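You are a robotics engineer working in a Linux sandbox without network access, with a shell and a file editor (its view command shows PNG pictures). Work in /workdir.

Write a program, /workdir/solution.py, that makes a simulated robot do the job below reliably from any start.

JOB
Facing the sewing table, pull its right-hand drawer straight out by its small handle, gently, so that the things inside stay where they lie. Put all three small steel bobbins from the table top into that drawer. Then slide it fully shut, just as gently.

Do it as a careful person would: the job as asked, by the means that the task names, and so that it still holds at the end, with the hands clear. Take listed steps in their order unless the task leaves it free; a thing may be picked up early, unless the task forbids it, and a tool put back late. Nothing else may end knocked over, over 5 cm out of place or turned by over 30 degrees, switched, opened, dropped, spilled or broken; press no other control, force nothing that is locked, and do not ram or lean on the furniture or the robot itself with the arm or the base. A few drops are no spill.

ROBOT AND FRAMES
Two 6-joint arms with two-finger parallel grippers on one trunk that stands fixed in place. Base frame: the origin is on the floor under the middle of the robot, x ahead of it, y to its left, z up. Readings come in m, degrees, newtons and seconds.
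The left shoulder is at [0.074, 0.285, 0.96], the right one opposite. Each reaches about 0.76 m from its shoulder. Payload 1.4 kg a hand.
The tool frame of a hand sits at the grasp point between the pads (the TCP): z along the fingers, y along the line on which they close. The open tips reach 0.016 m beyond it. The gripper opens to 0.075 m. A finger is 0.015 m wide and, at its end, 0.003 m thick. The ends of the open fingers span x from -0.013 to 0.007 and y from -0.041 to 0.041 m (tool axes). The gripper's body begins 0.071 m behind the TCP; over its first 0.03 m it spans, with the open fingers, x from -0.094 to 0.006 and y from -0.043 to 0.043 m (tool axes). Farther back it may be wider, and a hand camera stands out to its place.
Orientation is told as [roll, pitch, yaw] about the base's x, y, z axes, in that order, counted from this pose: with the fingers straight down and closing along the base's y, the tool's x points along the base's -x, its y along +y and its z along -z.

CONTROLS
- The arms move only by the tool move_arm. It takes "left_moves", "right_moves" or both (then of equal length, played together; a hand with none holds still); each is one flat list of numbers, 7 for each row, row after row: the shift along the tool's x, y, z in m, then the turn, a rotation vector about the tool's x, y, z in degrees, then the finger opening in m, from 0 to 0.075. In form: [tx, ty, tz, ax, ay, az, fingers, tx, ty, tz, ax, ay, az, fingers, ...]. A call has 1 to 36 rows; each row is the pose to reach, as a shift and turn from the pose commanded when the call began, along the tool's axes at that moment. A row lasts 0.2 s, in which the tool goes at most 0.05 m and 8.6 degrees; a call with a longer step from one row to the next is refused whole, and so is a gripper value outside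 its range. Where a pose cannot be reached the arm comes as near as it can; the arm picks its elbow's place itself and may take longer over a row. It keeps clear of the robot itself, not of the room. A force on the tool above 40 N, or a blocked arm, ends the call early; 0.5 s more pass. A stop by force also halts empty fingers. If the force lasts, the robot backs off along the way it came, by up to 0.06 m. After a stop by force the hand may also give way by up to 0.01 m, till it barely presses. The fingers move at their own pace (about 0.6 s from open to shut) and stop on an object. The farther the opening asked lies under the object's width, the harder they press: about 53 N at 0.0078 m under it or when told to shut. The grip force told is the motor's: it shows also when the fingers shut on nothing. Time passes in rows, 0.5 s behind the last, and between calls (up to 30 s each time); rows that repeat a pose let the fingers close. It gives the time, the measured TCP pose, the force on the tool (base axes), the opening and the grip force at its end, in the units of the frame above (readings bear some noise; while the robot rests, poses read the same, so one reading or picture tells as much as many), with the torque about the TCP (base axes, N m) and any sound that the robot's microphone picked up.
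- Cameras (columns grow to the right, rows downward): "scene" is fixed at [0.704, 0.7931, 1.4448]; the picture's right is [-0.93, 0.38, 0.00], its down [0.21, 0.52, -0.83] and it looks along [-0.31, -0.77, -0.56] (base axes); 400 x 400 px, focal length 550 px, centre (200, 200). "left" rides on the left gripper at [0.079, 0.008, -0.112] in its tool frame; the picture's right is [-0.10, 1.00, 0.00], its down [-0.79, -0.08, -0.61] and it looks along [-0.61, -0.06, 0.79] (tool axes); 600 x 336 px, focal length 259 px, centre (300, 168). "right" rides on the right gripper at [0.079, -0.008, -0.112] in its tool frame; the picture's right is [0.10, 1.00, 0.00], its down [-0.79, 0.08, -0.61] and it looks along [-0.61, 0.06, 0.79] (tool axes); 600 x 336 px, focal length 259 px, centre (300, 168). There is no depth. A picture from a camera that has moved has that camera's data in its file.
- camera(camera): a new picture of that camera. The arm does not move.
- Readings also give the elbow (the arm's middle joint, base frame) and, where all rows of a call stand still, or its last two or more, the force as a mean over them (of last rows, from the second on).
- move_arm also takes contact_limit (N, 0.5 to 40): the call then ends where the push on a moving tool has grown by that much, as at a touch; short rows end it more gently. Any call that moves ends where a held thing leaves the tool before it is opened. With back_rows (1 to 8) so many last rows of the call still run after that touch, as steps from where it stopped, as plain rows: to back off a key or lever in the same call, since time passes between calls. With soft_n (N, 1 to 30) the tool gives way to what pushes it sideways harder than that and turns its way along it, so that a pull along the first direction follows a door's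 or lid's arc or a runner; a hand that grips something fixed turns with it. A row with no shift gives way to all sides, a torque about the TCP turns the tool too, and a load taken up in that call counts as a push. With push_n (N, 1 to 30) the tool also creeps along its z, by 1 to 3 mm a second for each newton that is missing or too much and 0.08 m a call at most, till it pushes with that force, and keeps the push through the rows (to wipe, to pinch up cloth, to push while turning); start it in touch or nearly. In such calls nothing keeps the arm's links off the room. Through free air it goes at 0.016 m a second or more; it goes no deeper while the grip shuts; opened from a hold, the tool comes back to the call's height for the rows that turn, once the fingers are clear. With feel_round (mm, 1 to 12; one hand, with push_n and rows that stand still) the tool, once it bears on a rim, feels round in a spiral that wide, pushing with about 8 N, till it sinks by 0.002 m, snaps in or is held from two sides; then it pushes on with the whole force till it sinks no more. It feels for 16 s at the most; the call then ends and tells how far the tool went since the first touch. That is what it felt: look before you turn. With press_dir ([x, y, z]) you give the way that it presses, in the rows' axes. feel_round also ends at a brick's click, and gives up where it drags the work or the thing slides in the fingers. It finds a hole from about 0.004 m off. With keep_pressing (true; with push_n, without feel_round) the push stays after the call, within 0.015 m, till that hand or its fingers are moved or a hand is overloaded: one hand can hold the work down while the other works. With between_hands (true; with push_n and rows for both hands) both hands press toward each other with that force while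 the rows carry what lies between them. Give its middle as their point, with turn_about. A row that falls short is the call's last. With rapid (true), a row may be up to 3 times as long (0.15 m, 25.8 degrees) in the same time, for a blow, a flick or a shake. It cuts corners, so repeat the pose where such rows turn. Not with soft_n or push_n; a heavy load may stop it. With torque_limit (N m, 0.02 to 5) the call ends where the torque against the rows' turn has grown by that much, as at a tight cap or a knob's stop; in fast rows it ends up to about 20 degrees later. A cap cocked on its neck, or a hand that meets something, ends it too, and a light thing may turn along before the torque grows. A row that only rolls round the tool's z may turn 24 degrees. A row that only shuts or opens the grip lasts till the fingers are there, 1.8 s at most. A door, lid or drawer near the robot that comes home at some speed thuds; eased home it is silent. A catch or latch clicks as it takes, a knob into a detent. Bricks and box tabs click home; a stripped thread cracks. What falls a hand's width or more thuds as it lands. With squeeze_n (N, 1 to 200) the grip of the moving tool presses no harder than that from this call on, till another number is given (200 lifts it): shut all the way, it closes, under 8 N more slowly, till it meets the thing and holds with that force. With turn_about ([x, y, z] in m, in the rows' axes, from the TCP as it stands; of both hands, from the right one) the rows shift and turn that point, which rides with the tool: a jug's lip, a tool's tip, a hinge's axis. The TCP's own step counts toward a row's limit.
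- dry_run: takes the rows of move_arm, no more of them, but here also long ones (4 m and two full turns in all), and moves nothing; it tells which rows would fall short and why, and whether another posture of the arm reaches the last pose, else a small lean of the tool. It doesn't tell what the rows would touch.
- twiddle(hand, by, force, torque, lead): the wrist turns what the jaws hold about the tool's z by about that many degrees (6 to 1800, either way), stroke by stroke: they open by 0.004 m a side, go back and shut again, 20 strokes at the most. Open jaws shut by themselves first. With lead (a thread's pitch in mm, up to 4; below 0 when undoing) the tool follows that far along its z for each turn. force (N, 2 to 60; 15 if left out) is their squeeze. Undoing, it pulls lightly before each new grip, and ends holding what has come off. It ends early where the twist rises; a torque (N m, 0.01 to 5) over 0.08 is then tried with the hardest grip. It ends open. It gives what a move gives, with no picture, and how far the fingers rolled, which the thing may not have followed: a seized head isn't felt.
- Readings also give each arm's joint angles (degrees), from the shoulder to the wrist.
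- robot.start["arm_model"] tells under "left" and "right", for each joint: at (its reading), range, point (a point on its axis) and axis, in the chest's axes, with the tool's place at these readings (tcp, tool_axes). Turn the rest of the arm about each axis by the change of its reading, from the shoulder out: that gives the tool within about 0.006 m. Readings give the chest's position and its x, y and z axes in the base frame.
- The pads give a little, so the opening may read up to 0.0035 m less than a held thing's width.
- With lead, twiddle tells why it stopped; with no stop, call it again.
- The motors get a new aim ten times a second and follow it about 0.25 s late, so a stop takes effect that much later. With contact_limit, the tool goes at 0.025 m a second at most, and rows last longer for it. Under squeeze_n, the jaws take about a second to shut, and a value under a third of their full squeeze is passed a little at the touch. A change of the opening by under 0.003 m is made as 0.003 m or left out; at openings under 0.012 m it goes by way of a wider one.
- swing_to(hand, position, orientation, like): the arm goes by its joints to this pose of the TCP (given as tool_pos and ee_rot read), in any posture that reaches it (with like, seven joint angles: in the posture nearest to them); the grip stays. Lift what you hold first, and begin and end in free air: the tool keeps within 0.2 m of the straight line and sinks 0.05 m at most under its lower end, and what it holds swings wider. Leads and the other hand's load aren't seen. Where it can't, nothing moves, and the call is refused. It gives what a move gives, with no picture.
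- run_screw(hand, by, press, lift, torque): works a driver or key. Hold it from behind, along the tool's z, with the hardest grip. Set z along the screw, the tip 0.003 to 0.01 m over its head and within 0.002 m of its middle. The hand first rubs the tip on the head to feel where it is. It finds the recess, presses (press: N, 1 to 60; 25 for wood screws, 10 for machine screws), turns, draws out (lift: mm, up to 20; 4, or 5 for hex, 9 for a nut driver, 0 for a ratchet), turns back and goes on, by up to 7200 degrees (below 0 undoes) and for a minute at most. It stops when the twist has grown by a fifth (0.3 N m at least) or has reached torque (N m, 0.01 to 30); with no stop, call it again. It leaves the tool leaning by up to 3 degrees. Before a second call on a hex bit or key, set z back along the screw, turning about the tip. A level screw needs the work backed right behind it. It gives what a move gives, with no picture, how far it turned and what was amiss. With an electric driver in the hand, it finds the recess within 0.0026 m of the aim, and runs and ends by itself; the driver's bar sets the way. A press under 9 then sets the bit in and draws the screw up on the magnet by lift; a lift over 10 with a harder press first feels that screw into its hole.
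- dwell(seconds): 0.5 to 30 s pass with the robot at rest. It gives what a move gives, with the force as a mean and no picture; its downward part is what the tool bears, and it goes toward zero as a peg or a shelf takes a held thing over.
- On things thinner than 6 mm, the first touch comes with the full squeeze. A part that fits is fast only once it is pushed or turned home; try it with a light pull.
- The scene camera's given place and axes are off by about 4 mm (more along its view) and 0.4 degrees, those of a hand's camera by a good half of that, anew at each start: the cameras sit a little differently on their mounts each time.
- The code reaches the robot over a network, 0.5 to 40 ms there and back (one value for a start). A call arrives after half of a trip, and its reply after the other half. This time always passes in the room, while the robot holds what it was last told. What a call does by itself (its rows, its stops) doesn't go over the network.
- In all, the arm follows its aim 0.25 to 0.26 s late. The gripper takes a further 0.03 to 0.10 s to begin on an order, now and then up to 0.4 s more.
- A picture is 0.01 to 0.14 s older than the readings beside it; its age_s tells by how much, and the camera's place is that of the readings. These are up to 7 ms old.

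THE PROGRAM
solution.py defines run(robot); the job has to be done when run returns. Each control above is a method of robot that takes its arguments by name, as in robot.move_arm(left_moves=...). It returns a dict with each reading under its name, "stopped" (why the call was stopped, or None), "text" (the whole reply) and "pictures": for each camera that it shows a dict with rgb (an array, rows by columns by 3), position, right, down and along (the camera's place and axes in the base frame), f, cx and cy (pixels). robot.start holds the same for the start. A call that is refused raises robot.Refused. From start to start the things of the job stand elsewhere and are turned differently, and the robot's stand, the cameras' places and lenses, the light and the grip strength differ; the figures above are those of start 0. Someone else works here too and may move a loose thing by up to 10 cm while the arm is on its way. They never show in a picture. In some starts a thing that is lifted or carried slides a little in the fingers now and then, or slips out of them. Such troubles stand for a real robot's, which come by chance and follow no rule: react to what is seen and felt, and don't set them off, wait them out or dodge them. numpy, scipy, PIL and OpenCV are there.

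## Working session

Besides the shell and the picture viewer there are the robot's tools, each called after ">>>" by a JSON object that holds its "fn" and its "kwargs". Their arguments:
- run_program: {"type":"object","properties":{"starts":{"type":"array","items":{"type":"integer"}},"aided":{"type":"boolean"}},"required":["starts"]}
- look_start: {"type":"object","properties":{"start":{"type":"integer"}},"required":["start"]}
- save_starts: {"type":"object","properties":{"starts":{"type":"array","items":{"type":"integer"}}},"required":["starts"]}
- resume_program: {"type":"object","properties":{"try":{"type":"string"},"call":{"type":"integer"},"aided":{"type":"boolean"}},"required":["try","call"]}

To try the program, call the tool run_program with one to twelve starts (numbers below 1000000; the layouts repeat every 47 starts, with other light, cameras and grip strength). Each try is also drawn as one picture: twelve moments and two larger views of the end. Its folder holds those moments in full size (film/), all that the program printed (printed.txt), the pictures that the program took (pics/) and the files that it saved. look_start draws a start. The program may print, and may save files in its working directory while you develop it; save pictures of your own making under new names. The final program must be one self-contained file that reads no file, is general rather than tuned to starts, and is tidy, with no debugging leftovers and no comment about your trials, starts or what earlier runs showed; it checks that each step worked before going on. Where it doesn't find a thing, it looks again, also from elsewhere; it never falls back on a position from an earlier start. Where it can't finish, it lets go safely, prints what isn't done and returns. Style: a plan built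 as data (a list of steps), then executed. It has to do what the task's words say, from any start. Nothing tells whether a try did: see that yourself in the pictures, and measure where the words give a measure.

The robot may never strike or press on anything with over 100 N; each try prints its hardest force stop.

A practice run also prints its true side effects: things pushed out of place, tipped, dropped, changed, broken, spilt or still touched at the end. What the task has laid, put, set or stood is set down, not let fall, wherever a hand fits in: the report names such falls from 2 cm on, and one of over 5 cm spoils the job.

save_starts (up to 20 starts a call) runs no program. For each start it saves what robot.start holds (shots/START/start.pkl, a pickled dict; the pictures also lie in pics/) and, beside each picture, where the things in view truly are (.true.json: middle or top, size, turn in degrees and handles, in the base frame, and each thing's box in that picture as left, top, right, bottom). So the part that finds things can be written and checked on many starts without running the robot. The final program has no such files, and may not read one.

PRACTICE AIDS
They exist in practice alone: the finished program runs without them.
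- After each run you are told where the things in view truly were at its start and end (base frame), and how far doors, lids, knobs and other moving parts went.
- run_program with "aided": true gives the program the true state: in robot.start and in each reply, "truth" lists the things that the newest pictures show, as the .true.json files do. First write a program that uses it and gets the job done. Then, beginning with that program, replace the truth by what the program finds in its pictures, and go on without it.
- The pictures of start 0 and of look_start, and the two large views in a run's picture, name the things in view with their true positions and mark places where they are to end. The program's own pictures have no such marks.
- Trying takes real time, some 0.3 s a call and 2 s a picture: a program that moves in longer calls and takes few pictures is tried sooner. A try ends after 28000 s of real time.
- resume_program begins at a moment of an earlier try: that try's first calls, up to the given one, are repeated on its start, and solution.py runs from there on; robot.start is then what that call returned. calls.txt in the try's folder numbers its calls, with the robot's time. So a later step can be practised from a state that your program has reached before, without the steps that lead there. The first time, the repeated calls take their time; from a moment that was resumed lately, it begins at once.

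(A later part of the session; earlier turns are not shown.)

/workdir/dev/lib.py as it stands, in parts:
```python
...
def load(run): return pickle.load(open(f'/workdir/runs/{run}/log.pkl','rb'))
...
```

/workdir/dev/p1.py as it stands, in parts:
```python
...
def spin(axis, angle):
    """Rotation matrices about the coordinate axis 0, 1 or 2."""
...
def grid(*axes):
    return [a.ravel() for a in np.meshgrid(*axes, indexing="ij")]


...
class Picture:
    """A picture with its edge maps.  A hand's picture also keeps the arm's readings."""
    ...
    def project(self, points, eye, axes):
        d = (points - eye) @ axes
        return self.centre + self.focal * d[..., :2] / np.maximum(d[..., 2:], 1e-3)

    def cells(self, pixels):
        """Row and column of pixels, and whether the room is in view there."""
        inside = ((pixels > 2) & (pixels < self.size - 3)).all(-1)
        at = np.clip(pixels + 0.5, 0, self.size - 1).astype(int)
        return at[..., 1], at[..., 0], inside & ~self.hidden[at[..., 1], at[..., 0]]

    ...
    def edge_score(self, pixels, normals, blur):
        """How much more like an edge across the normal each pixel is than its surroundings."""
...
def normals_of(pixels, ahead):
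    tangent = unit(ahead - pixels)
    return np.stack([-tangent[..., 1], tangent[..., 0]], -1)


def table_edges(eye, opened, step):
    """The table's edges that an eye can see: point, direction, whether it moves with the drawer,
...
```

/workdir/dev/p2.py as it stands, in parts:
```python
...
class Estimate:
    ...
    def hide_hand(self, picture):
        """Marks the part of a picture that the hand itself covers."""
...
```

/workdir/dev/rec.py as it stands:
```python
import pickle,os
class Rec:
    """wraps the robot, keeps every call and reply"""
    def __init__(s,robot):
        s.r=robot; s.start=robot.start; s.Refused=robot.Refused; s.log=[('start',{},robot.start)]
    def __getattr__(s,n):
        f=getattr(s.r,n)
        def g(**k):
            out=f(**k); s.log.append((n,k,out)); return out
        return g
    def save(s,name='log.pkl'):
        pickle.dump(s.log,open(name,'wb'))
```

```bash
cd /workdir && cat dev/p4.py dev/dbg.py dev/lib.py
```

```text
# ---------------------------------------------------------------- choosing poses

def enough(value, plenty):
    """Up to 1 as a margin grows to plenty; falls off steeply once the margin is gone."""
    share = value / plenty
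    return np.where(share < 0, 3 * share, np.minimum(share, 1))


def best_of(arm, stops, tool, merit, opening, boxes, least, fingers_avoid=None):
    """Picks among candidates, each a tool orientation with a few TCP places (stops) to be reached
    while the fingers and the rest of the arm keep their least gaps to the boxes.
    Returns the best one's index (or None) and score."""
    q, reached = arm.solve(np.array(stops), tool)
    usable = np.flatnonzero(reached.all(0))
    q = q[:, usable]
    ease = enough(arm.chain.solve(*arm.chain.pose(q))[1].min(0), 0.015) + enough(arm.chain.room(q).min(0), 12)
    ease += merit[usable] - 0.05 * (q[0, :, 4:] ** 2).sum(1)
    best, top = None, -np.inf
    for part in np.array_split(np.argsort(-ease), len(ease) // 150 + 1):
        if not len(part) or ease[part[0]] + 2 < top:
            break
        spare = np.min(arm.gaps(q[:, part], opening, boxes, fingers_avoid), 1) - np.array(least)[:, None]
        score = np.where(spare.min(0) < 0, -np.inf, ease[part] + enough(spare, 0.012).sum(0))
        if score.max() > top:
            best, top = usable[part[score.argmax()]], score.max()
    return best, top


def plan_view(arm, point, distance, boxes):
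    """A pose from which the hand's camera sees a point well, from about this distance."""
    place, axes = arm.estimate.mount(arm.side)
    heading, dip, share = grid(np.arange(-60, 121, 10), np.arange(45, 91, 9), [0.85, 1, 1.2])
    tool = aim(heading, dip)
    ray = unit(axes @ [0, -0.3, 1])
    position = point - tool @ place - distance * share[:, None] * (tool @ ray)
    k, _ = best_of(arm, [position], tool, -((dip - 85) / 50) ** 2 - np.abs(share - 1), WIDE, boxes, (0.04, 0.04))
    return None if k is None else (position[k], tool[k])


def plan_handle(arm, opened):
    """The score, TCP (with the drawer shut) and tool axes for a hold on the handle over its whole way."""
    heading, dip, flip, along = grid(np.arange(-30, 61, 5), np.arange(0, 51, 5), [-1, 1], [-0.02, 0, 0.02])
    ahead = aim(heading, dip)[..., 2]
    across = flip[:, None] * unit(np.cross(ahead, V))
    tool = np.stack([np.cross(across, ahead), across, ahead], -1)
    position = HANDLE + along[:, None] * V - tool @ [-0.003, 0, 0.002]
    stops = [position + 0.005 * U, position - opened / 2 * U, position - (opened + 0.05) * U, position - opened * U - 0.06 * ahead]
    merit = -0.2 * (heading / 45) ** 2 - 0.1 * ((dip - 25) / 25) ** 2 - 5 * np.abs(along)
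    k, score = best_of(arm, stops, tool, merit, HANDLE_OPENING, furniture(0) + handle_boxes(0)[1:], (0.001, 0.012))
    if k is None:
        return None
    softness = arm.give(arm.solve(position[k] - opened / 2 * U, tool[k])[0], U, 1.0)[1]
    return score - 100 * softness, position[k], tool[k]


def pinch_place(centre, tool):
    """The TCP at which the pads hold a bobbin with the tips just off the table."""
    tips = hand_balls(BOBBIN_OPENING)[0]
    lowest = (tool[..., 2, :] @ tips[:, :3].T - tips[:, 3]).min(-1)
    position = centre - tool @ [-0.002, 0, 0.009]
    position[..., 2] = TOP_Z + 0.003 - lowest
    return position


def way_out(tool):
    """The direction in which a hand leaves a bobbin."""
    return unit(Z - tool[..., 2])


def plan_pinch(arm, centre, opened, things):
    """TCP and tool axes for picking up a bobbin, or None if it lies too far or too tight."""
    heading, dip = grid(np.arange(-45, 136, 7.5), np.arange(42, 91, 3))
    tool = aim(heading, dip)
    position = pinch_place(centre, tool)
    stops = [position, position + 0.025 * way_out(tool), position + 0.07 * way_out(tool), position + 0.025 * Z]
    merit = -0.3 * ((dip - 80) / 30) ** 2
    k, _ = best_of(arm, stops, tool, merit, BOBBIN_OPENING, furniture(opened) + things, (0.001, 0.009), things + [MACHINE])
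    return None if k is None else (position[k], tool[k])


def plan_set_down(arm, held, opened, stowed):
    """TCP and tool axes that stand the held bobbin on the drawer's floor."""
    front, grip_dip = INSIDE[0, 0] - opened, np.degrees(np.arcsin(-held.tool[2, 2]))
    u, v, heading, dip = grid(np.arange(front + 0.045, -0.05, 0.02), np.arange(-0.2, 0.03, 0.02),
                              np.arange(30, 136, 15), np.arange(55, 91, 7))
    tool, tilt = aim(heading, dip), np.radians(np.abs(dip - grip_dip))
    height = BOBBIN_HEIGHT / 2 * np.cos(tilt) + BOBBIN_RADIUS * np.sin(tilt)
    centre = np.column_stack([u, v, INSIDE[0, 2] + height + 0.004])
    position = centre - tool @ held.place
    tips = hand_balls(BOBBIN_OPENING)[0]
    position[:, 2] = np.maximum(position[:, 2], INSIDE[0, 2] + 0.003 - (tool[:, 2] @ tips[:, :3].T - tips[:, 3]).min(-1))
    apart = np.min([np.linalg.norm(centre - other, axis=1) for other in stowed] + [np.ones(len(u))], 0)
    merit = enough(apart - 0.035, 0.02) + enough(v - INSIDE[0, 1] - 0.03, 0.04) - (tilt / 0.7) ** 2 - 0.5 * np.hypot(u, v + 0.14)
    boxes = furniture(opened) + [bobbin_box(other) for other in stowed]
    walls = [box for box in boxes if box[1, 2] > INSIDE[0, 2]]
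    k, _ = best_of(arm, [position + up * Z for up in (0, 0.04, 0.08, 0.13)], tool, merit, BOBBIN_OPENING, boxes, (0.008, 0.01), walls)
    if k is None:
        raise Setback("there is no place within reach in the drawer")
    return position[k], tool[k]


def plan_drag(arm, centre, opened, things):
    """TCP, tool axes and shift for drawing a bobbin nearer under the shut fingertips."""
    heading, dip, roll, way = grid(np.arange(0, 91, 7.5), np.arange(22, 60, 4), np.arange(-60, 61, 20), np.arange(150, 301, 15))
    tool, tips = aim(heading, dip, roll), hand_balls(0)[0][:6]
    heights = tool[:, 2] @ tips[:, :3].T - tips[:, 3]
    low = np.exp((heights.min(1, keepdims=True) - heights) / 0.0007)
    contact = np.einsum("nij,nj->ni", tool, low @ tips[:, :3] / low.sum(1, keepdims=True))
    position = centre - contact
    position[:, 2] = TOP_Z + BOBBIN_HEIGHT - heights.min(1)
    shift = 0.08 * spin(2, np.radians(way))[..., 0]
    origin, axes = arm.estimate.table()
    shoulder = (arm.chain.base - origin) @ axes
    gain = np.linalg.norm(centre - shoulder) - np.linalg.norm(centre + shift - shoulder, axis=1)
    track = centre + np.linspace(0.15, 1, 7)[:, None, None] * shift
    free = np.min([box_distance(track, box) for box in things + [MACHINE]], 0) - BOBBIN_RADIUS
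    inside = -box_distance(track[-1, :, :2], TOP[:, :2])
    merit = (gain / 0.08 + enough(free.min(0), 0.012) + enough(free[-1], 0.04) + enough(inside - 0.03, 0.02)
             + dip / 100 - 0.1 * (roll / 60) ** 2)
    stops = [position, position + 0.05 * way_out(tool), position + shift / 2, position + shift]
    k, _ = best_of(arm, stops, tool, merit, 0, furniture(opened) + things, (-0.004, 0.002), things + [MACHINE])
    if k is None:
        raise Setback("a bobbin lies out of reach")
    return position[k], tool[k], shift[k]
# development wrapper: logging and (optionally) the true table place
from rec import Rec
import time,pickle
np.set_printoptions(precision=1,suppress=True,linewidth=200)
_run=run
def _wrap(cls,name,show):
    f=getattr(cls,name)
    def g(self,*a,**k):
        out=f(self,*a,**k); show(self,out,*a,**k); return out
    setattr(cls,name,g)
def _n(): return f'#{len(_R.log)-1}'
_wrap(Estimate,'see_table',lambda e,o,p,*a,**k: _quiet or print(_n(),' table',p.side,o,'dr %.1f'%(e['drawer'][0]*1e3),'place',e['table']*[1e3,1e3,57.3]))
_wrap(Estimate,'see_bobbin',lambda e,o,p,s: print(_n(),' bobbin %.2f'%o,s[:2]*1e3,e['bobbin']*1e3))
_wrap(Job,'survey',lambda j,o,*a,**k: print(_n(),' top',*[b[:2]*1e3 for b in j.on_top],'in',*[b[:2]*1e3 for b in j.stowed],'cu',None if j.cushion is None else j.cushion[:2]*1e3))
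def _sl(a,o,position,*x,**k): print(_n(),'slide',a.side,position*1e3,'err',(a.pose()[0]-position)*1e3,'F',np.array(a.read('contact_force'))@a.estimate.table()[1],'w %.1f'%(a.read('grip_width')*1e3),a.reply['stopped'] or '',*[l for l in a.reply['text'].split('\n') if not l.startswith(('left','right','chest','time'))])
_wrap(Arm,'slide',_sl)
_wrap(Arm,'travel',lambda a,o,g,*x,**k: _sl(a,o,a.pose(g)[0]) )
_wrap(Arm,'grip',lambda a,o,w,**k: print(_n(),'grip',w,a.read('grip_width'),a.pose()[0]*1e3,'dip %.0f'%np.degrees(np.arcsin(-a.pose()[1][2,2]))))
def _extra(a): return [l for l in a.reply['text'].split('\n') if not l.startswith(('left','right','chest','time'))]
_wrap(Arm,'bear',lambda a,o,sh,t,f,sp,*g: print(_n(),'bear',sh*1e3,'f',f,'at',a.pose()[0]*1e3,'F',np.array(a.read('contact_force'))@a.estimate.table()[1],'rot',Rotation.from_matrix(a.pose()[1]@t.T).as_rotvec(degrees=True),*_extra(a)))
def _pl(a,o,*x,**k):
    if _extra(a) and not _extra(a)[0].startswith('stops so far'): print('note',_n(),*_extra(a))
_wrap(Arm,'play',_pl)
_quiet=False
_S=[]
_wrap(Job,'look',lambda j,o,a: _S.append(dict(i=len(_R.log)-1,side=a.side,mean=j.estimate.mean.copy(),cov=j.estimate.cov.copy(),top=copy.deepcopy(j.on_top),stowed=copy.deepcopy(j.stowed),cushion=j.cushion)))
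if not hasattr(Job,'find_table') or AIDED:
    def _find(j):
        H=[np.array(t['handles'][0]) for t in j.robot.start['truth'] if t['name']=='sewing table right drawer'][0]
        pics=j.look_out(); j.estimate.reset('table',[H[0],H[1],-np.pi/4],[.008,.008,.015])
        for p in pics: j.estimate.see_fingers(p)
        for p in pics: j.estimate.see_table(p)
        j.table_found=True; print('true',H*1e3)
    Job.find_table=_find
def run(robot):
    global _R
    _R=Rec(robot); _out=sys.stdout; sys.stdout=open('trace.txt','w')
    try: _run(_R)
    finally:
        _R.save(); pickle.dump(_S,open('states.pkl','wb')); sys.stdout.close(); sys.stdout=_out; print(*[l for l in open('trace.txt') if not l.startswith(('#','true'))],sep='',end='')
import sys,pickle
sys.path.insert(0,'/workdir/dev')
exec(''.join(open(f'/workdir/dev/{k}.py').read() for k in ('p1','p2','p3','p4','p5')))
np.set_printoptions(precision=2,suppress=True,linewidth=200)
def load(run): return pickle.load(open(f'/workdir/runs/{run}/log.pkl','rb'))
def commands(log,side):
    """commanded poses after each call, by composing rows"""
    ch=Chain(log[0][2],side); p,R=ch.pose(ch.angles(log[0][2][side+'_joint angles'])); out=[]
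    for n,k,o in log:
        m=k.get(side+'_moves')
        if m is not None:
            r=np.array(m).reshape(-1,7)[-1]; p=p+R@r[:3]; R=R@Rotation.from_rotvec(r[3:6],degrees=True).as_matrix()
        out.append((p,R))
    return ch,out
import types,glob,os
def states(run): return pickle.load(open(f'/workdir/runs/{run}/states.pkl','rb'))
def to_table(log):
    H=[np.array(t['handles'][0]) for t in log[0][2]['truth'] if t['name']=='sewing table right drawer'][0]
    return lambda p: (np.array(p)-H*[1,1,0])@spin(2,-np.pi/4)
def last_move(log,i):
    while log[i][0]=='camera': i-=1
    return log[i][2]
def restore(job,s):
    e=job.estimate; e.mean,e.cov=s['mean'].copy(),s['cov'].copy()
    job.on_top,job.stowed,job.cushion=copy.deepcopy((s['top'],s['stowed'],s['cushion'])); job.table_found=True
def picture_at(job,log,s):
    o=last_move(log,s['i']); side=s['side']
    p=Picture(log[s['i']][2]['pictures'][side],side,job.arms[side].chain.angles(o[side+'_joint angles']),o[side+'_grip_width'])
    job.estimate.hide_hand(p); return p
```

```bash
cd /workdir && cat dev/p5.py
```

```text
# ---------------------------------------------------------------- the job

class Job:
    """What the robot knows of the job, and the actions that the plan is made of."""

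    # Places high above any furniture: x, y, z in the base frame, heading and dip.  The last is the arm's rest.
    LOOKOUTS = {"left": [(0.38, 0.12, 1.0, -30, 62), (0.36, 0.32, 1.02, -35, 60)],
                "right": [(0.38, -0.10, 1.03, -5, 75), (0.36, -0.30, 1.06, 5, 75)]}
    # Points of the table top to look at for bobbins, with the camera's distance.
    SEARCH = [(0.16, -0.2, 0.36), (0.27, -0.17, 0.3), (0.12, -0.02, 0.33), (0.38, -0.27, 0.36), (0.06, -0.27, 0.27)]

    def __init__(self, robot):
        self.robot = robot
        chains = {side: Chain(robot.start, side) for side in ("left", "right")}
        self.estimate = Estimate(robot.start, chains)
        self.arms = {side: Arm(robot, side, self.estimate) for side in chains}
        self.picker = self.arms["right"]
        self.on_top, self.stowed, self.cushion = [], [], None
        self.table_found = self.home_felt = False
        self.hold = self.at_handle = self.held = None

    # ------------------------------------------------------------ looking

    @property
    def opened(self):
        return self.estimate["drawer"][0]

    def things(self, without=None):
        """Boxes round the loose things on the table top."""
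        boxes = [bobbin_box(centre) for centre in self.on_top if centre is not without]
        if self.cushion is not None:
            boxes.append(self.cushion + np.array([[-0.031, -0.031, -0.024], [0.031, 0.031, 0.016]]))
        return boxes

    def obstacles(self):
        return furniture(self.opened) + handle_boxes(self.opened) + self.things()

    def look(self, arm):
        picture = arm.photograph()
        self.estimate.see_table(picture)
        return picture

    def go(self, arm, position, tool, **options):
        arm.travel(arm.solve(position, tool)[0], self.obstacles(), **options)

    def rest(self, arm):
        if not arm.at_rest():
            arm.travel(arm.home, self.obstacles(), WIDE)

    def survey(self, least=1.1):
        """Takes a picture with the picking hand and notes what lies on the table and in the drawer."""
        picture = self.look(self.picker)
        eye, axes = self.estimate.camera(picture)
        top = Overview(picture, eye, axes, np.array([TOP[0], [0.5, 0.2, TOP_Z]]), [MACHINE] + self.things()[len(self.on_top):])
        floor = np.array([INSIDE[0] - self.opened * U, [0.1, INSIDE[1, 1], INSIDE[0, 2]]])
        drawer = Overview(picture, eye, axes, floor, furniture(self.opened))
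        self.on_top, self.stowed = top.revise(self.on_top, least), drawer.revise(self.stowed, least)
        cushion = top.cushion()
        self.cushion = self.cushion if cushion is None else cushion
        return picture

    def view(self, point, distance, least=1.1):
        pose = plan_view(self.picker, np.array(point), distance, self.obstacles())
        if pose:
            self.go(self.picker, *pose, opening=WIDE)
            self.survey(least)

    def find_bobbins(self):
        """Looks round until all three are accounted for; the second round takes any that stands on edge."""
        for least in (1.1, 0.8):
            for u, v, distance in self.SEARCH:
                if len(self.on_top) + len(self.stowed) >= 3 and self.on_top:
                    return
                self.view((u, v, TOP_Z), distance, least)
            if self.on_top:
                return
            for v in (-0.14, 0.08):
                self.view((-0.06, v, INSIDE[0, 2]), 0.35, least)
            if len(self.stowed) >= 3:
                return

    def look_out(self):
        pictures = []
        for side, arm in self.arms.items():
            for *position, heading, dip in self.LOOKOUTS[side]:
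                arm.home = arm.chain.solve(np.array(position), aim(heading, dip))[0]
                arm.follow(np.linspace(arm.angles, arm.home, 20), 0.18, WIDE)
                pictures.append(arm.photograph())
        return pictures

    # ------------------------------------------------------------ the drawer

    def take_handle(self):
        """Grips the handle with the arm that reaches it best."""
        if self.hold is None:
            holds = [(*plan, arm) for arm in self.arms.values() for plan in [plan_handle(arm, PULL)] if plan]
            if not holds:
                raise Setback("neither arm reaches the handle")
            self.hold = max(holds, key=lambda hold: hold[0])[1:]
        position, tool, arm = self.hold
        for other in self.arms.values():
            if other is not arm:
                self.rest(other)
        self.go(arm, position - self.opened * U - 0.06 * tool[:, 2] + 0.02 * Z, tool, opening=WIDE)
        self.look(arm)
        arm.slide(position - self.opened * U - 0.03 * tool[:, 2], tool, opening=HANDLE_OPENING)
        self.look(arm)
        self.at_handle = arm
        arm.settle(position - self.opened * U, tool, 0.003)
        arm.grip(0)
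        self.check_handle()
        arm.relax()

    def check_handle(self):
        if not 0.006 < self.at_handle.read("grip_width") < 0.016:
            raise Setback("the handle is not in the fingers")

    def leave_handle(self):
        arm, self.at_handle = self.at_handle, None
        arm.relax()
        arm.grip(HANDLE_OPENING)
        position, tool = arm.pose()
        arm.slide(position - 0.06 * tool[:, 2])
        self.look(arm)

    def nudge_drawer(self, distance, force, speed):
        """Leads the handle so far into the table with this force.  The soft arm trails its command,
        so this returns how far the handle fell short, and the force that this has added."""
        arm = self.at_handle
        before = arm.pose()[0]
        try:
            arm.bear(distance * U, self.hold[1], force * U, speed, RUNNER)
        finally:
            went = (arm.pose()[0] - before) @ U
            self.estimate.shift("drawer", -went, 0.03 * abs(went))
        self.check_handle()
        return distance - went, (distance - went) / arm.give(arm.angles, U, RUNNER)[1]

    def slide_drawer(self, goal):
        """Slides the drawer slowly to this opening, and returns the force that it took."""
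        way, force, stretch = np.sign(self.opened - goal), 0, 0.005
        for _ in range(40):
            left = way * (self.opened - goal)
            if left < 0.004:
                return force
            step = min(stretch, left)
            short, added = self.nudge_drawer(way * step, way * force, np.clip(step, 0.01, 0.04))
            force = np.clip(force + np.clip(way * added, -5, 5), 0, STRONGEST)
            stretch = 2.5 * stretch if way * short < 0.5 * step else 0.01
        raise Setback("the drawer does not slide")

    def open_drawer(self):
        self.take_handle()
        self.slide_drawer(PULL)
        self.leave_handle()

    def shut_drawer(self):
        """Slides the drawer nearly shut, then eases it on until it stands and the push grows."""
        self.take_handle()
        sliding = force = self.slide_drawer(min(0.012, self.opened))
        arm, pushes = self.at_handle, []
        step = np.clip(2 * arm.give(arm.angles, U, RUNNER)[1], 0.0015, 0.005)
        for _ in range(50):
            short, added = self.nudge_drawer(step, force, 0.002)
            force = np.clip(force + added, 0, STRONGEST + 6)
            push = np.linalg.norm(arm.read("contact_force"))
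            if short < 0.5 * step:
                sliding = force
                pushes.append(push)
            grown = max(force - sliding, push - np.median(pushes or [push]) - 2)
            self.home_felt = short > 0.5 * step and grown > (4 if self.opened < 0.005 else 16)
            if self.home_felt:
                break
        self.leave_handle()

    # ------------------------------------------------------------ the bobbins

    def sight(self, expected):
        """Measures the bobbin that was expected here.  Returns its entry in the list."""
        others = [centre for centre in self.on_top if centre is not expected]
        picture = self.look(self.picker)
        if self.estimate.see_bobbin(picture, expected) < 0.25:
            self.survey()
            raise Setback("a bobbin is not where it was")
        self.on_top = [self.estimate.bobbin()] + others
        return self.on_top[0]

    def close_in(self, bobbin, position, tool):
        """Comes down to a pose by a bobbin, which is measured again on the way.  Returns the corrected TCP."""
        offset = position - bobbin
        self.go(self.picker, position + 0.06 * way_out(tool), tool, opening=BOBBIN_OPENING, margin=0.02)
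        first = self.sight(bobbin)
        if np.linalg.norm(first - bobbin) > 0.006:
            return None
        self.picker.slide(first + offset + 0.022 * way_out(tool), tool)
        bobbin = self.sight(first)
        if np.linalg.norm(first - bobbin) > 0.006:
            return None
        return bobbin

    def draw_nearer(self, bobbin):
        """Draws a bobbin that lies too far for a grip toward the arm, under the shut fingertips."""
        arm = self.picker
        position, tool, shift = plan_drag(arm, bobbin, self.opened, self.things(bobbin))
        offset = position - bobbin
        bobbin = self.close_in(bobbin, position, tool)
        if bobbin is None:
            return
        arm.grip(0)
        arm.settle(bobbin + offset + 0.006 * Z, tool)
        arm.bear(-0.006 * Z, tool, -1.5 * Z, 0.015)
        arm.bear(shift, tool, -1.5 * Z, 0.03)
        arm.relax()
        arm.slide(arm.pose()[0] + 0.05 * way_out(tool), speed=0.05)
        bobbin += shift
        arm.grip(BOBBIN_OPENING)
        self.survey()

    def pick(self):
        """Lifts the nearest bobbin."""
        arm = self.picker
        origin, axes = self.estimate.table()
        self.rest(self.arms["left"])
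        for _ in range(8):
            self.find_bobbins()
            if not self.on_top:
                return
            bobbin = min(self.on_top, key=lambda centre: np.linalg.norm(origin + axes @ centre - arm.chain.base))
            pinch = plan_pinch(arm, bobbin, self.opened, self.things(bobbin))
            if pinch is None:
                self.draw_nearer(bobbin)
                continue
            position, tool = pinch
            offset = position - bobbin
            bobbin = self.close_in(bobbin, position, tool)
            if bobbin is not None:
                break
        else:
            raise Setback("the hand does not get to a bobbin")
        arm.settle(bobbin + offset, tool)
        arm.grip(0)
        position, tool = arm.pose()
        self.held = Held((bobbin - position) @ tool * [1, 0, 1], position, tool)
        self.check_bobbin()
        self.on_top = [centre for centre in self.on_top if centre is not bobbin]
        arm.slide(position + 0.026 * Z, speed=0.05)
        self.check_bobbin()

    def has_bobbin(self):
        return self.held is not None and 0.009 < self.picker.read("grip_width") < 0.033

    def check_bobbin(self):
        if not self.has_bobbin():
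            raise Setback("the bobbin is not in the fingers")

    def set_down(self, position, tool):
        """Lowers the held bobbin, lets go of it and lifts the hand.  Returns where the bobbin stands."""
        arm = self.picker
        arm.slide(position, tool, 0.03)
        self.check_bobbin()
        centre = arm.pose()[0] + tool @ self.held.place
        self.held = None
        arm.grip(arm.read("grip_width") + 0.012)
        arm.slide(position + 0.05 * Z, tool, 0.05)
        return centre

    def stow_bobbin(self):
        """Carries a bobbin low over the table and the drawer, and stands it on the drawer's floor."""
        arm = self.picker
        if self.held is None:
            self.pick()
        if self.held is None:
            return
        position, tool = plan_set_down(arm, self.held, self.opened, self.stowed)
        edge = np.array([0.04, np.clip(position[1], -0.18, -0.12), self.held.position[2] + 0.026])
        for goal in (edge, position + 0.025 * Z):
            self.go(arm, goal, tool if arm.solve(goal, tool)[1] else self.held.tool, speed=0.12, margin=0.012)
            self.check_bobbin()
        self.stowed.append(self.set_down(position, tool))
        arm.slide(position + 0.13 * Z, tool, opening=WIDE)
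        self.survey()

    # ------------------------------------------------------------ setbacks and the end

    def regroup(self):
        """Frees the hands after a setback.  A bobbin that is still held stays in the fingers."""
        if self.at_handle:
            self.leave_handle()
        elif self.table_found and not self.has_bobbin():
            self.held, arm = None, self.picker
            arm.relax()
            arm.grip(max(BOBBIN_OPENING, arm.read("grip_width")))
            position, tool = arm.pose()
            if position[2] < TOP_Z + 0.1:
                self.go(arm, position + 0.08 * way_out(tool), tool, speed=0.08)
            self.survey()

    def put_back(self):
        """Stands a bobbin that could not be stowed where it was taken from."""
        if self.has_bobbin():
            _, position, tool = self.held
            self.go(self.picker, position + 0.026 * Z, tool, speed=0.1, margin=0.012)
            self.on_top.append(self.set_down(position, tool))

    def withdraw(self):
        for arm in self.arms.values():
            self.rest(arm)


Held = namedtuple("Held", "place position tool")
Step = namedtuple("Step", "task act done tries vital")


def make_plan(job):
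    def stowed(count):
        return lambda: len(job.stowed) >= count and len(job.on_top) <= 3 - count

    return [
        Step("find the sewing table", job.find_table, lambda: job.table_found, 3, True),
        Step("pull the drawer out", job.open_drawer, lambda: job.opened > PULL - 0.03, 4, True),
        *(Step(f"put bobbin {count} of 3 in", job.stow_bobbin, stowed(count), 5, False) for count in (1, 2, 3)),
        Step("get the fingers free", job.put_back, lambda: not job.has_bobbin(), 2, False),
        Step("slide the drawer shut", job.shut_drawer, lambda: job.home_felt and job.opened < 0.006, 4, False),
        Step("take the hands clear", job.withdraw, lambda: all(arm.at_rest() for arm in job.arms.values()), 3, False),
    ]


def attempt(job, task, act):
    try:
        act()
        return True
    except (Setback, job.robot.Refused) as trouble:
        print(f"While trying to {task}: {trouble}.")
        return False


def carry_out(job, step):
    for _ in range(step.tries):
        if not step.done() and not attempt(job, step.task, step.act):
            attempt(job, "free the hands", job.regroup)
    return step.done()


def run(robot):
    job = Job(robot)
    plan, undone = make_plan(job), []
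    for number, step in enumerate(plan):
        if not carry_out(job, step):
            undone += plan[number:-1] if step.vital else [step]
            if step.vital:
                carry_out(job, plan[-1])
                break
    print("Not done: " + "; ".join(step.task for step in undone) + "." if undone else "All steps are done.")
```

View /workdir/start0/pics/000_scene.png

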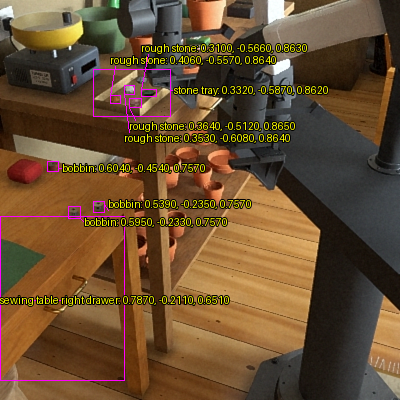

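```bash
cd /workdir && ls runs; cat dev/pics.py dev/crop.py dev/mkdata.py dev/t_det.py dev/t_feat.py dev/t_scene.py dev/rec.py dev/loader.py; ls runs/016_*/ | head -50
```

```text
002_start1
005_start0
006_start2
006_start3
006_start8
007_start0
008_start0
009_start47
010_start47
011_start47
011_start48
011_start62
012_start47
013_start47
014_start47
015_start47
016_start48
016_start50
016_start57
016_start58
016_start64
016_start81
# usage: pics.py RUN out cols scale idx idx ...
from lib import *
from PIL import Image
log=load(sys.argv[1]); cols=int(sys.argv[3]); sc=float(sys.argv[4]); ims=[]
for i in sys.argv[5:]:
    o=log[int(i)][2]
    for k,p in o['pictures'].items():
        im=cv2.resize(np.asarray(p['rgb'],np.uint8),None,fx=sc,fy=sc,interpolation=cv2.INTER_CUBIC).copy()
        cv2.putText(im,f'{i} {k}',(5,15),0,0.5,(255,255,0),1); ims.append(im)
h=max(i.shape[0] for i in ims); w=max(i.shape[1] for i in ims); rows=-(-len(ims)//cols)
M=np.zeros((rows*h,cols*w,3),np.uint8)
for n,im in enumerate(ims): M[n//cols*h:n//cols*h+im.shape[0],n%cols*w:n%cols*w+im.shape[1]]=im
Image.fromarray(M).save(sys.argv[2])
# usage: crop.py RUN out scale half idx:x:y ...
from lib import *
from PIL import Image
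log=load(sys.argv[1]); sc=int(sys.argv[3]); h=int(sys.argv[4]); ims=[]
for a in sys.argv[5:]:
    i,x,y=map(int,a.split(':')); p=list(log[i][2]['pictures'].values())[0]
    im=np.pad(np.asarray(p['rgb'],np.uint8),((h,h),(h,h),(0,0)))[y:y+2*h,x:x+2*h]
    im=cv2.resize(im,None,fx=sc,fy=sc,interpolation=cv2.INTER_CUBIC).copy(); cv2.putText(im,str(i),(5,15),0,0.5,(255,255,0),1); ims.append(im)
while len(ims)%3: ims.append(0*ims[0])
Image.fromarray(np.vstack([np.hstack(ims[k:k+3]) for k in range(0,len(ims),3)])).save(sys.argv[2])
from lib import *
D=[]
for run in sys.argv[1:]:
    run=os.path.basename(run); log=load(run); T=to_table(log); job=Job(types.SimpleNamespace(start=log[0][2])); n=0
    for s in states(run):
        if s['side']!='right': continue
        n+=1
        if n>45: break
        restore(job,s); p=picture_at(job,log,s); eye,axes=job.estimate.camera(p); tr=log[s['i']][2]['truth']
        D.append(dict(run=run,i=s['i'],data=log[s['i']][2]['pictures']['right'],hidden=np.packbits(p.hidden),eye=eye,axes=axes,opened=job.opened,
            bobbins=[T(t['centre']) for t in tr if t['name']=='bobbin'],cushion=[T(t['centre']) for t in tr if t['name']=='pin cushion']))
pickle.dump(D,open('/workdir/dev/det.pkl','wb')); print(len(D))
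from lib import *
D=pickle.load(open('det.pkl','rb'))
def views(d):
    p=Picture(d['data']); p.hidden=np.unpackbits(d['hidden']).reshape(336,600)>0
    scr=[MACHINE]+[c+np.array([[-0.031,-0.031,-0.024],[0.031,0.031,0.016]]) for c in d['cushion']]
    top=Overview(p,d['eye'],d['axes'],np.array([TOP[0],[0.5,0.2,TOP_Z]]),scr)
    floor=np.array([INSIDE[0]-d['opened']*U,[0.1,INSIDE[1,1],INSIDE[0,2]]])
    return p,top,Overview(p,d['eye'],d['axes'],floor,furniture(d['opened']))
if __name__=='__main__':
  miss=[];false=[];hit=[]
  for k,d in enumerate(D):
    if d['opened']<.2 or d['eye'][2]<.77: continue
    p,top,dr=views(d)
    for name,o,bs in (('top',top,[b for b in d['bobbins'] if b[2]>.7]),('dr',dr,[b for b in d['bobbins'] if b[2]<.7])):
        f=o.bobbins(0.5); sc=o.sc; used=set()
        for b in bs:
            el=np.degrees(np.arcsin(unit(d['eye']-b)[2])); dist=np.linalg.norm(d['eye']-b)
            j=[j for j,x in enumerate(f) if np.hypot(*(x-b)[:2])<.014]; used|=set(j)
            if o.shows(b+0.016*np.array([U,V,-U,-V,Z/2])).all(): hit.append((max(sc[j],default=0),el,dist,name=='top',k,*b[:2]))
        false+=[(sc[j],name=='top',k,*x[:2],d['eye'][2]) for j,x in enumerate(f) if j not in used]
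  hit=np.array(hit);false=np.array(false)
  print(len(hit),'visible; low ones: score,elev,dist,top,k'); print(hit[hit[:,0]<1.1][np.argsort(hit[hit[:,0]<1.1][:,0])][:45]); print('false'); print(false[np.argsort(-false[:,0])][:20])
from t_det import *
def rimscore(o,c):
    p=o.picture; rims=bobbin_rims(o.eye-c); du,dv=grid(*[np.arange(-6,6.1,1)*1e-3]*2); sh=np.column_stack([du,dv,0*du])
    px=p.project(c+sh[:,None]+rims[:,:3],o.eye,o.axes); n=normals_of(px[84],p.project(c+rims[:,:3]+.002*rims[:,3:],o.eye,o.axes))
    e=p.edge_score(px,n,1); k=e.mean(1).argmax(); e=e[k]
    return c+sh[k],[e[:30].mean(),e[30:40].mean(),e[40:].mean(),np.sort(e[:30].reshape(6,5).mean(1))[:3].mean()]
X=[]
for k,d in enumerate(D):
    if d['opened']<.2 or d['eye'][2]<.77: continue
    p,top,dr=views(d)
    for name,o,bs in (('top',top,[b for b in d['bobbins'] if b[2]>.7]),('dr',dr,[b for b in d['bobbins'] if b[2]<.7])):
        f=o.bobbins(0.3); sc=o.sc
        for c,s in zip(f,sc):
            c2,r=rimscore(o,c); e=[np.hypot(*(c-b)[:2]) for b in bs]; e2=min([np.hypot(*(c2-b)[:2]) for b in bs],default=1)
            X.append([e2<.012,s,*r,np.degrees(np.arcsin(unit(d['eye']-c)[2])),np.linalg.norm(d['eye']-c),k,min(e,default=1)*1e3,e2*1e3,name=='top'])
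X=np.array(X); np.save('/tmp/X.npy',X); t=X[:,0]>0
print(t.sum(),(~t).sum()); print('err',np.percentile(X[t,9],[50,90,100]),np.percentile(X[t,10],[50,90,100]))
for j,n in enumerate(['colour','rim','hole','low','weak'],1): print(n,np.percentile(X[t,j],[0,5,25,50]),np.percentile(X[~t,j],[50,95,99,100]))
s=X[:,1]+3*X[:,2]+1.5*X[:,3]+X[:,4]
print(np.column_stack([s,X])[t][np.argsort(s[t])[:10]]); print(np.column_stack([s,X])[~t][np.argsort(-s[~t])[:10]])
import sys,time,pickle; sys.path.insert(0,'dev')
from p1 import *
from mosaic import truth
np.set_printoptions(precision=3,suppress=True,linewidth=150)
out=[]
for s in range(47):
    d=pickle.load(open(f'shots/{s}/start.pkl','rb')); t=time.time()
    pl=np.array(table_places(Picture(d['pictures']['scene']))); H=truth(s)
    e=pl-[H[0],H[1],-np.pi/4]; ok=(np.abs(e)<[0.03,0.03,0.05]).all(1)
    k=np.nonzero(ok)[0]
    print(s,k,(e[k[0]]*[1000,1000,57.3]).round(1) if len(k) else e[0],end=' | ' if s%3<2 else '\n'); out.append(pl)
print(time.time()-t); pickle.dump(out,open('dev/places.pkl','wb'))
import pickle,os
class Rec:
    """wraps the robot, keeps every call and reply"""
    def __init__(s,robot):
        s.r=robot; s.start=robot.start; s.Refused=robot.Refused; s.log=[('start',{},robot.start)]
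    def __getattr__(s,n):
        f=getattr(s.r,n)
        def g(**k):
            out=f(**k); s.log.append((n,k,out)); return out
        return g
    def save(s,name='log.pkl'):
        pickle.dump(s.log,open(name,'wb'))
import sys; sys.path.insert(0,'/workdir/dev')
AIDED=True
exec(''.join(open(f'/workdir/dev/{k}.py').read() for k in ('p1','p2','p3','p4','p5','dbg')))
runs/016_start48/:
calls.txt
film
film.png
log.pkl
pics
printed.txt
solution.py
states.pkl
trace.txt

runs/016_start50/:
calls.txt
film
film.png
log.pkl
pics
printed.txt
solution.py
states.pkl
trace.txt

runs/016_start57/:
calls.txt
film
film.png
log.pkl
pics
printed.txt
solution.py
states.pkl
trace.txt

runs/016_start58/:
calls.txt
film
film.png
log.pkl
pics
printed.txt
solution.py
states.pkl
trace.txt

runs/016_start64/:
calls.txt
film
film.png
log.pkl
pics
```

```bash
cd /workdir/dev && head -12 ../runs/016_start58/calls.txt | cut -c1-150; python pics.py 016_start58 /tmp/a.png 2 1 2 4 6 8; python - <<'E'
from lib import *
d=pickle.load(open('../shots/11/start.pkl','rb'))
print(d.keys()); print({k:{kk:(vv if kk!='rgb' else vv.shape) for kk,vv in v.items()} for k,v in d['pictures'].items()})
L=pickle.load(open('layouts.pkl','rb')); print(type(L), L[0] if not isinstance(L,dict) else list(L.items())[0])
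E
```

```text
1 2.6 s move_arm
2 2.6 s camera
3 4.9 s move_arm
4 5.0 s camera
5 7.3 s move_arm
6 7.3 s camera
7 9.7 s move_arm
8 9.7 s camera
9 17.5 s move_arm
10 17.5 s camera
11 19.9 s move_arm
12 19.9 s camera
dict_keys(['stopped', 'text', 'time', 'left_tool_pos', 'left_ee_rot', 'left_contact_force', 'left_ft_torque', 'left_grip_width', 'left_gripper_force', 'left_joint angles', 'left_elbow', 'right_tool_pos', 'right_ee_rot', 'right_contact_force', 'right_ft_torque', 'right_grip_width', 'right_gripper_force', 'right_joint angles', 'right_elbow', 'chest position', 'chest axes', 'pictures', 'arm_model'])
{'scene': {'position': array([0.67, 0.56, 1.7 ]), 'right': array([-0.93,  0.37,  0.  ]), 'down': array([ 0.29,  0.72, -0.63]), 'along': array([-0.23, -0.58, -0.78]), 'f': 549.5, 'cx': 200.0, 'cy': 200.0, 'age_s': 0.087, 'rgb': (400, 400, 3)}, 'right': {'position': array([ 0.24, -0.24,  1.09]), 'right': array([-0.1 ,  1.  ,  0.01]), 'down': array([0.79, 0.07, 0.61]), 'along': array([ 0.61,  0.07, -0.79]), 'f': 259.3, 'cx': 300.0, 'cy': 168.0, 'age_s': 0.025, 'rgb': (336, 600, 3)}, 'left': {'position': array([0.19, 0.02, 1.07]), 'right': array([ 0.1 ,  0.99, -0.  ]), 'down': array([ 0.78, -0.08,  0.62]), 'along': array([ 0.62, -0.07, -0.79]), 'f': 259.3, 'cx': 300.0, 'cy': 168.0, 'age_s': 0.053, 'rgb': (336, 600, 3)}}
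<class 'dict'> (0, (array([ 0.64, -0.06,  0.67]), [array([ 0.09, -0.15]), array([ 0.25, -0.3 ]), array([ 0.05, -0.19])]))
```

View /tmp/a.png

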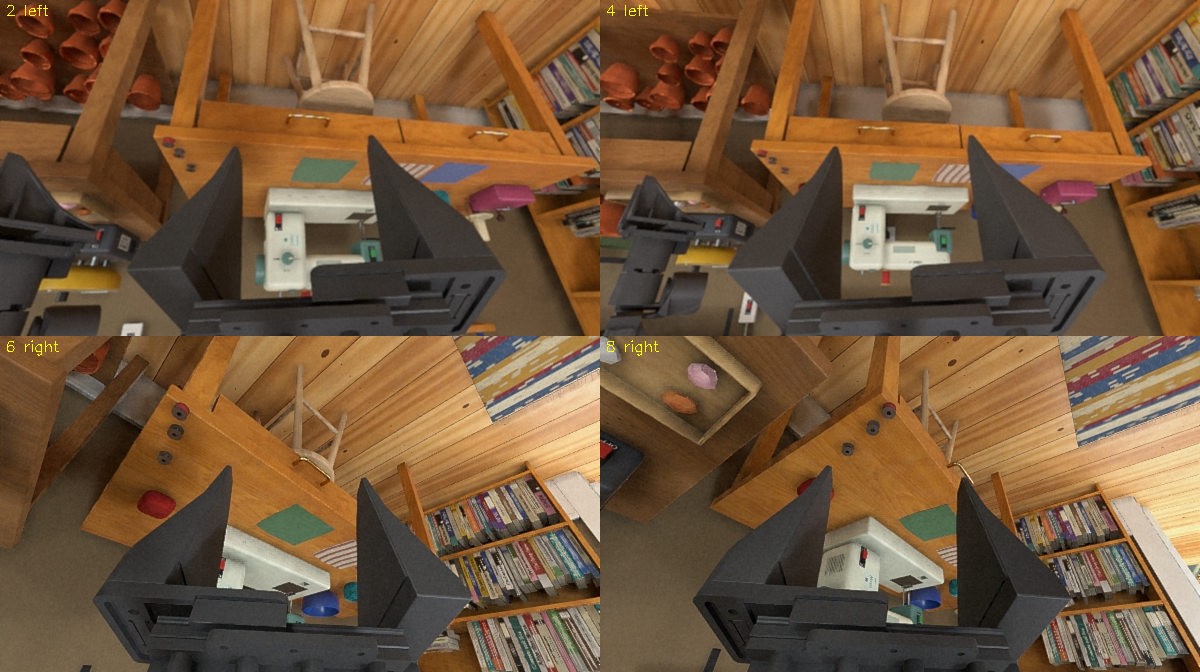

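```bash
cd /workdir/dev && cp -r . /workdir/dev_backup1 2>/dev/null; cat > t_find.py <<'E'
from lib import *
import time
def table_places(picture, eye, axes, blur, count):
    """The places (x, y and turn in the base frame) at which the table's edges fit a picture best."""
    xs, ys, turns = np.arange(0.45, 0.9, 0.01), np.arange(-0.35, 0.3, 0.01), np.radians(np.arange(-75, 16, 2))
    origins = np.column_stack([*grid(xs, ys), np.zeros(len(xs) * len(ys))])[:, None].astype(np.float32)
    scores = []
    for turn in spin(2, turns):
        edges = table_edges((eye - origins.mean((0, 1))) @ turn, 0, 0.035)[0]
        points = origins + np.float32(edges[:, :3] @ turn.T)
        pixels = picture.project(points, eye, axes)
        ahead = picture.project(points + 0.005 * edges[:, 3:6] @ turn.T, eye, axes)
        length = np.minimum(np.linalg.norm(ahead - pixels, axis=-1), 5) * picture.cells(pixels)[2] * np.where(edges[:, 6], 1, 0.5)
        scores.append((picture.edge_score(pixels, normals_of(pixels, ahead), blur) * length).sum(1) / np.sqrt(length.sum(1) + 30))
    scores = np.reshape(scores, (len(turns), len(xs), len(ys)))
    peaks = np.argwhere(scores == ndimage.maximum_filter(scores, (7, 7, 7)))
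    t, x, y = peaks[np.argsort(-scores[tuple(peaks.T)])[:count]].T
    return np.column_stack([xs[x], ys[y], turns[t]])
def start_pictures(job,start):
    return [Picture(start['pictures'][s],s,a.angles,start[s+'_grip_width']) for s,a in job.arms.items()]
def rank(pl,H,tol):
    e=pl-[H[0],H[1],-np.pi/4]; k=np.nonzero((np.abs(e)<tol).all(1))[0]
    return k[0] if len(k) else -1
if __name__=='__main__':
    L=pickle.load(open('layouts.pkl','rb')); out={}
    for s in range(int(sys.argv[1]),47,2):
        d=pickle.load(open(f'../shots/{s}/start.pkl','rb')); job=Job(types.SimpleNamespace(start=d)); H=L[s][0]; t=time.time()
        p=Picture(d['pictures']['scene']); r=[rank(table_places(p,p.eye,p.axes,3,10),H,[.025,.025,.06])]
        for p in start_pictures(job,d):
            job.estimate.hide_hand(p); r.append(rank(table_places(p,p.eye,p.axes,4,10),H,[.07,.07,.15]))
        print(s,*r,end=' | ',flush=True)
    print(time.time()-t)
E
(python t_find.py 0 > /tmp/f0.txt & python t_find.py 1 > /tmp/f1.txt; wait; cat /tmp/f0.txt /tmp/f1.txt)
```

```text
0 -1 0 0 | 2 0 0 5 | 4 0 2 -1 | 6 0 1 0 | 8 0 0 4 | 10 0 4 1 | 12 8 0 2 | 14 0 1 0 | 16 0 0 3 | 18 0 0 1 | 20 0 0 0 | 22 -1 1 4 | 24 0 0 3 | 26 -1 0 0 | 28 -1 0 2 | 30 0 0 0 | 32 0 0 0 | 34 0 0 0 | 36 -1 0 7 | 38 5 0 0 | 40 0 0 5 | 42 1 0 -1 | 44 0 0 3 | 46 5 0 0 | 8.987985849380493
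1 0 0 4 | 3 0 0 0 | 5 1 0 1 | 7 0 0 0 | 9 0 -1 0 | 11 0 0 1 | 13 0 0 6 | 15 0 0 0 | 17 0 0 8 | 19 7 0 0 | 21 0 0 0 | 23 0 0 1 | 25 0 0 2 | 27 0 0 3 | 29 0 0 1 | 31 0 0 0 | 33 2 0 1 | 35 4 0 6 | 37 0 0 -1 | 39 0 0 -1 | 41 0 0 0 | 43 1 0 8 | 45 0 0 0 | 10.615899085998535
```

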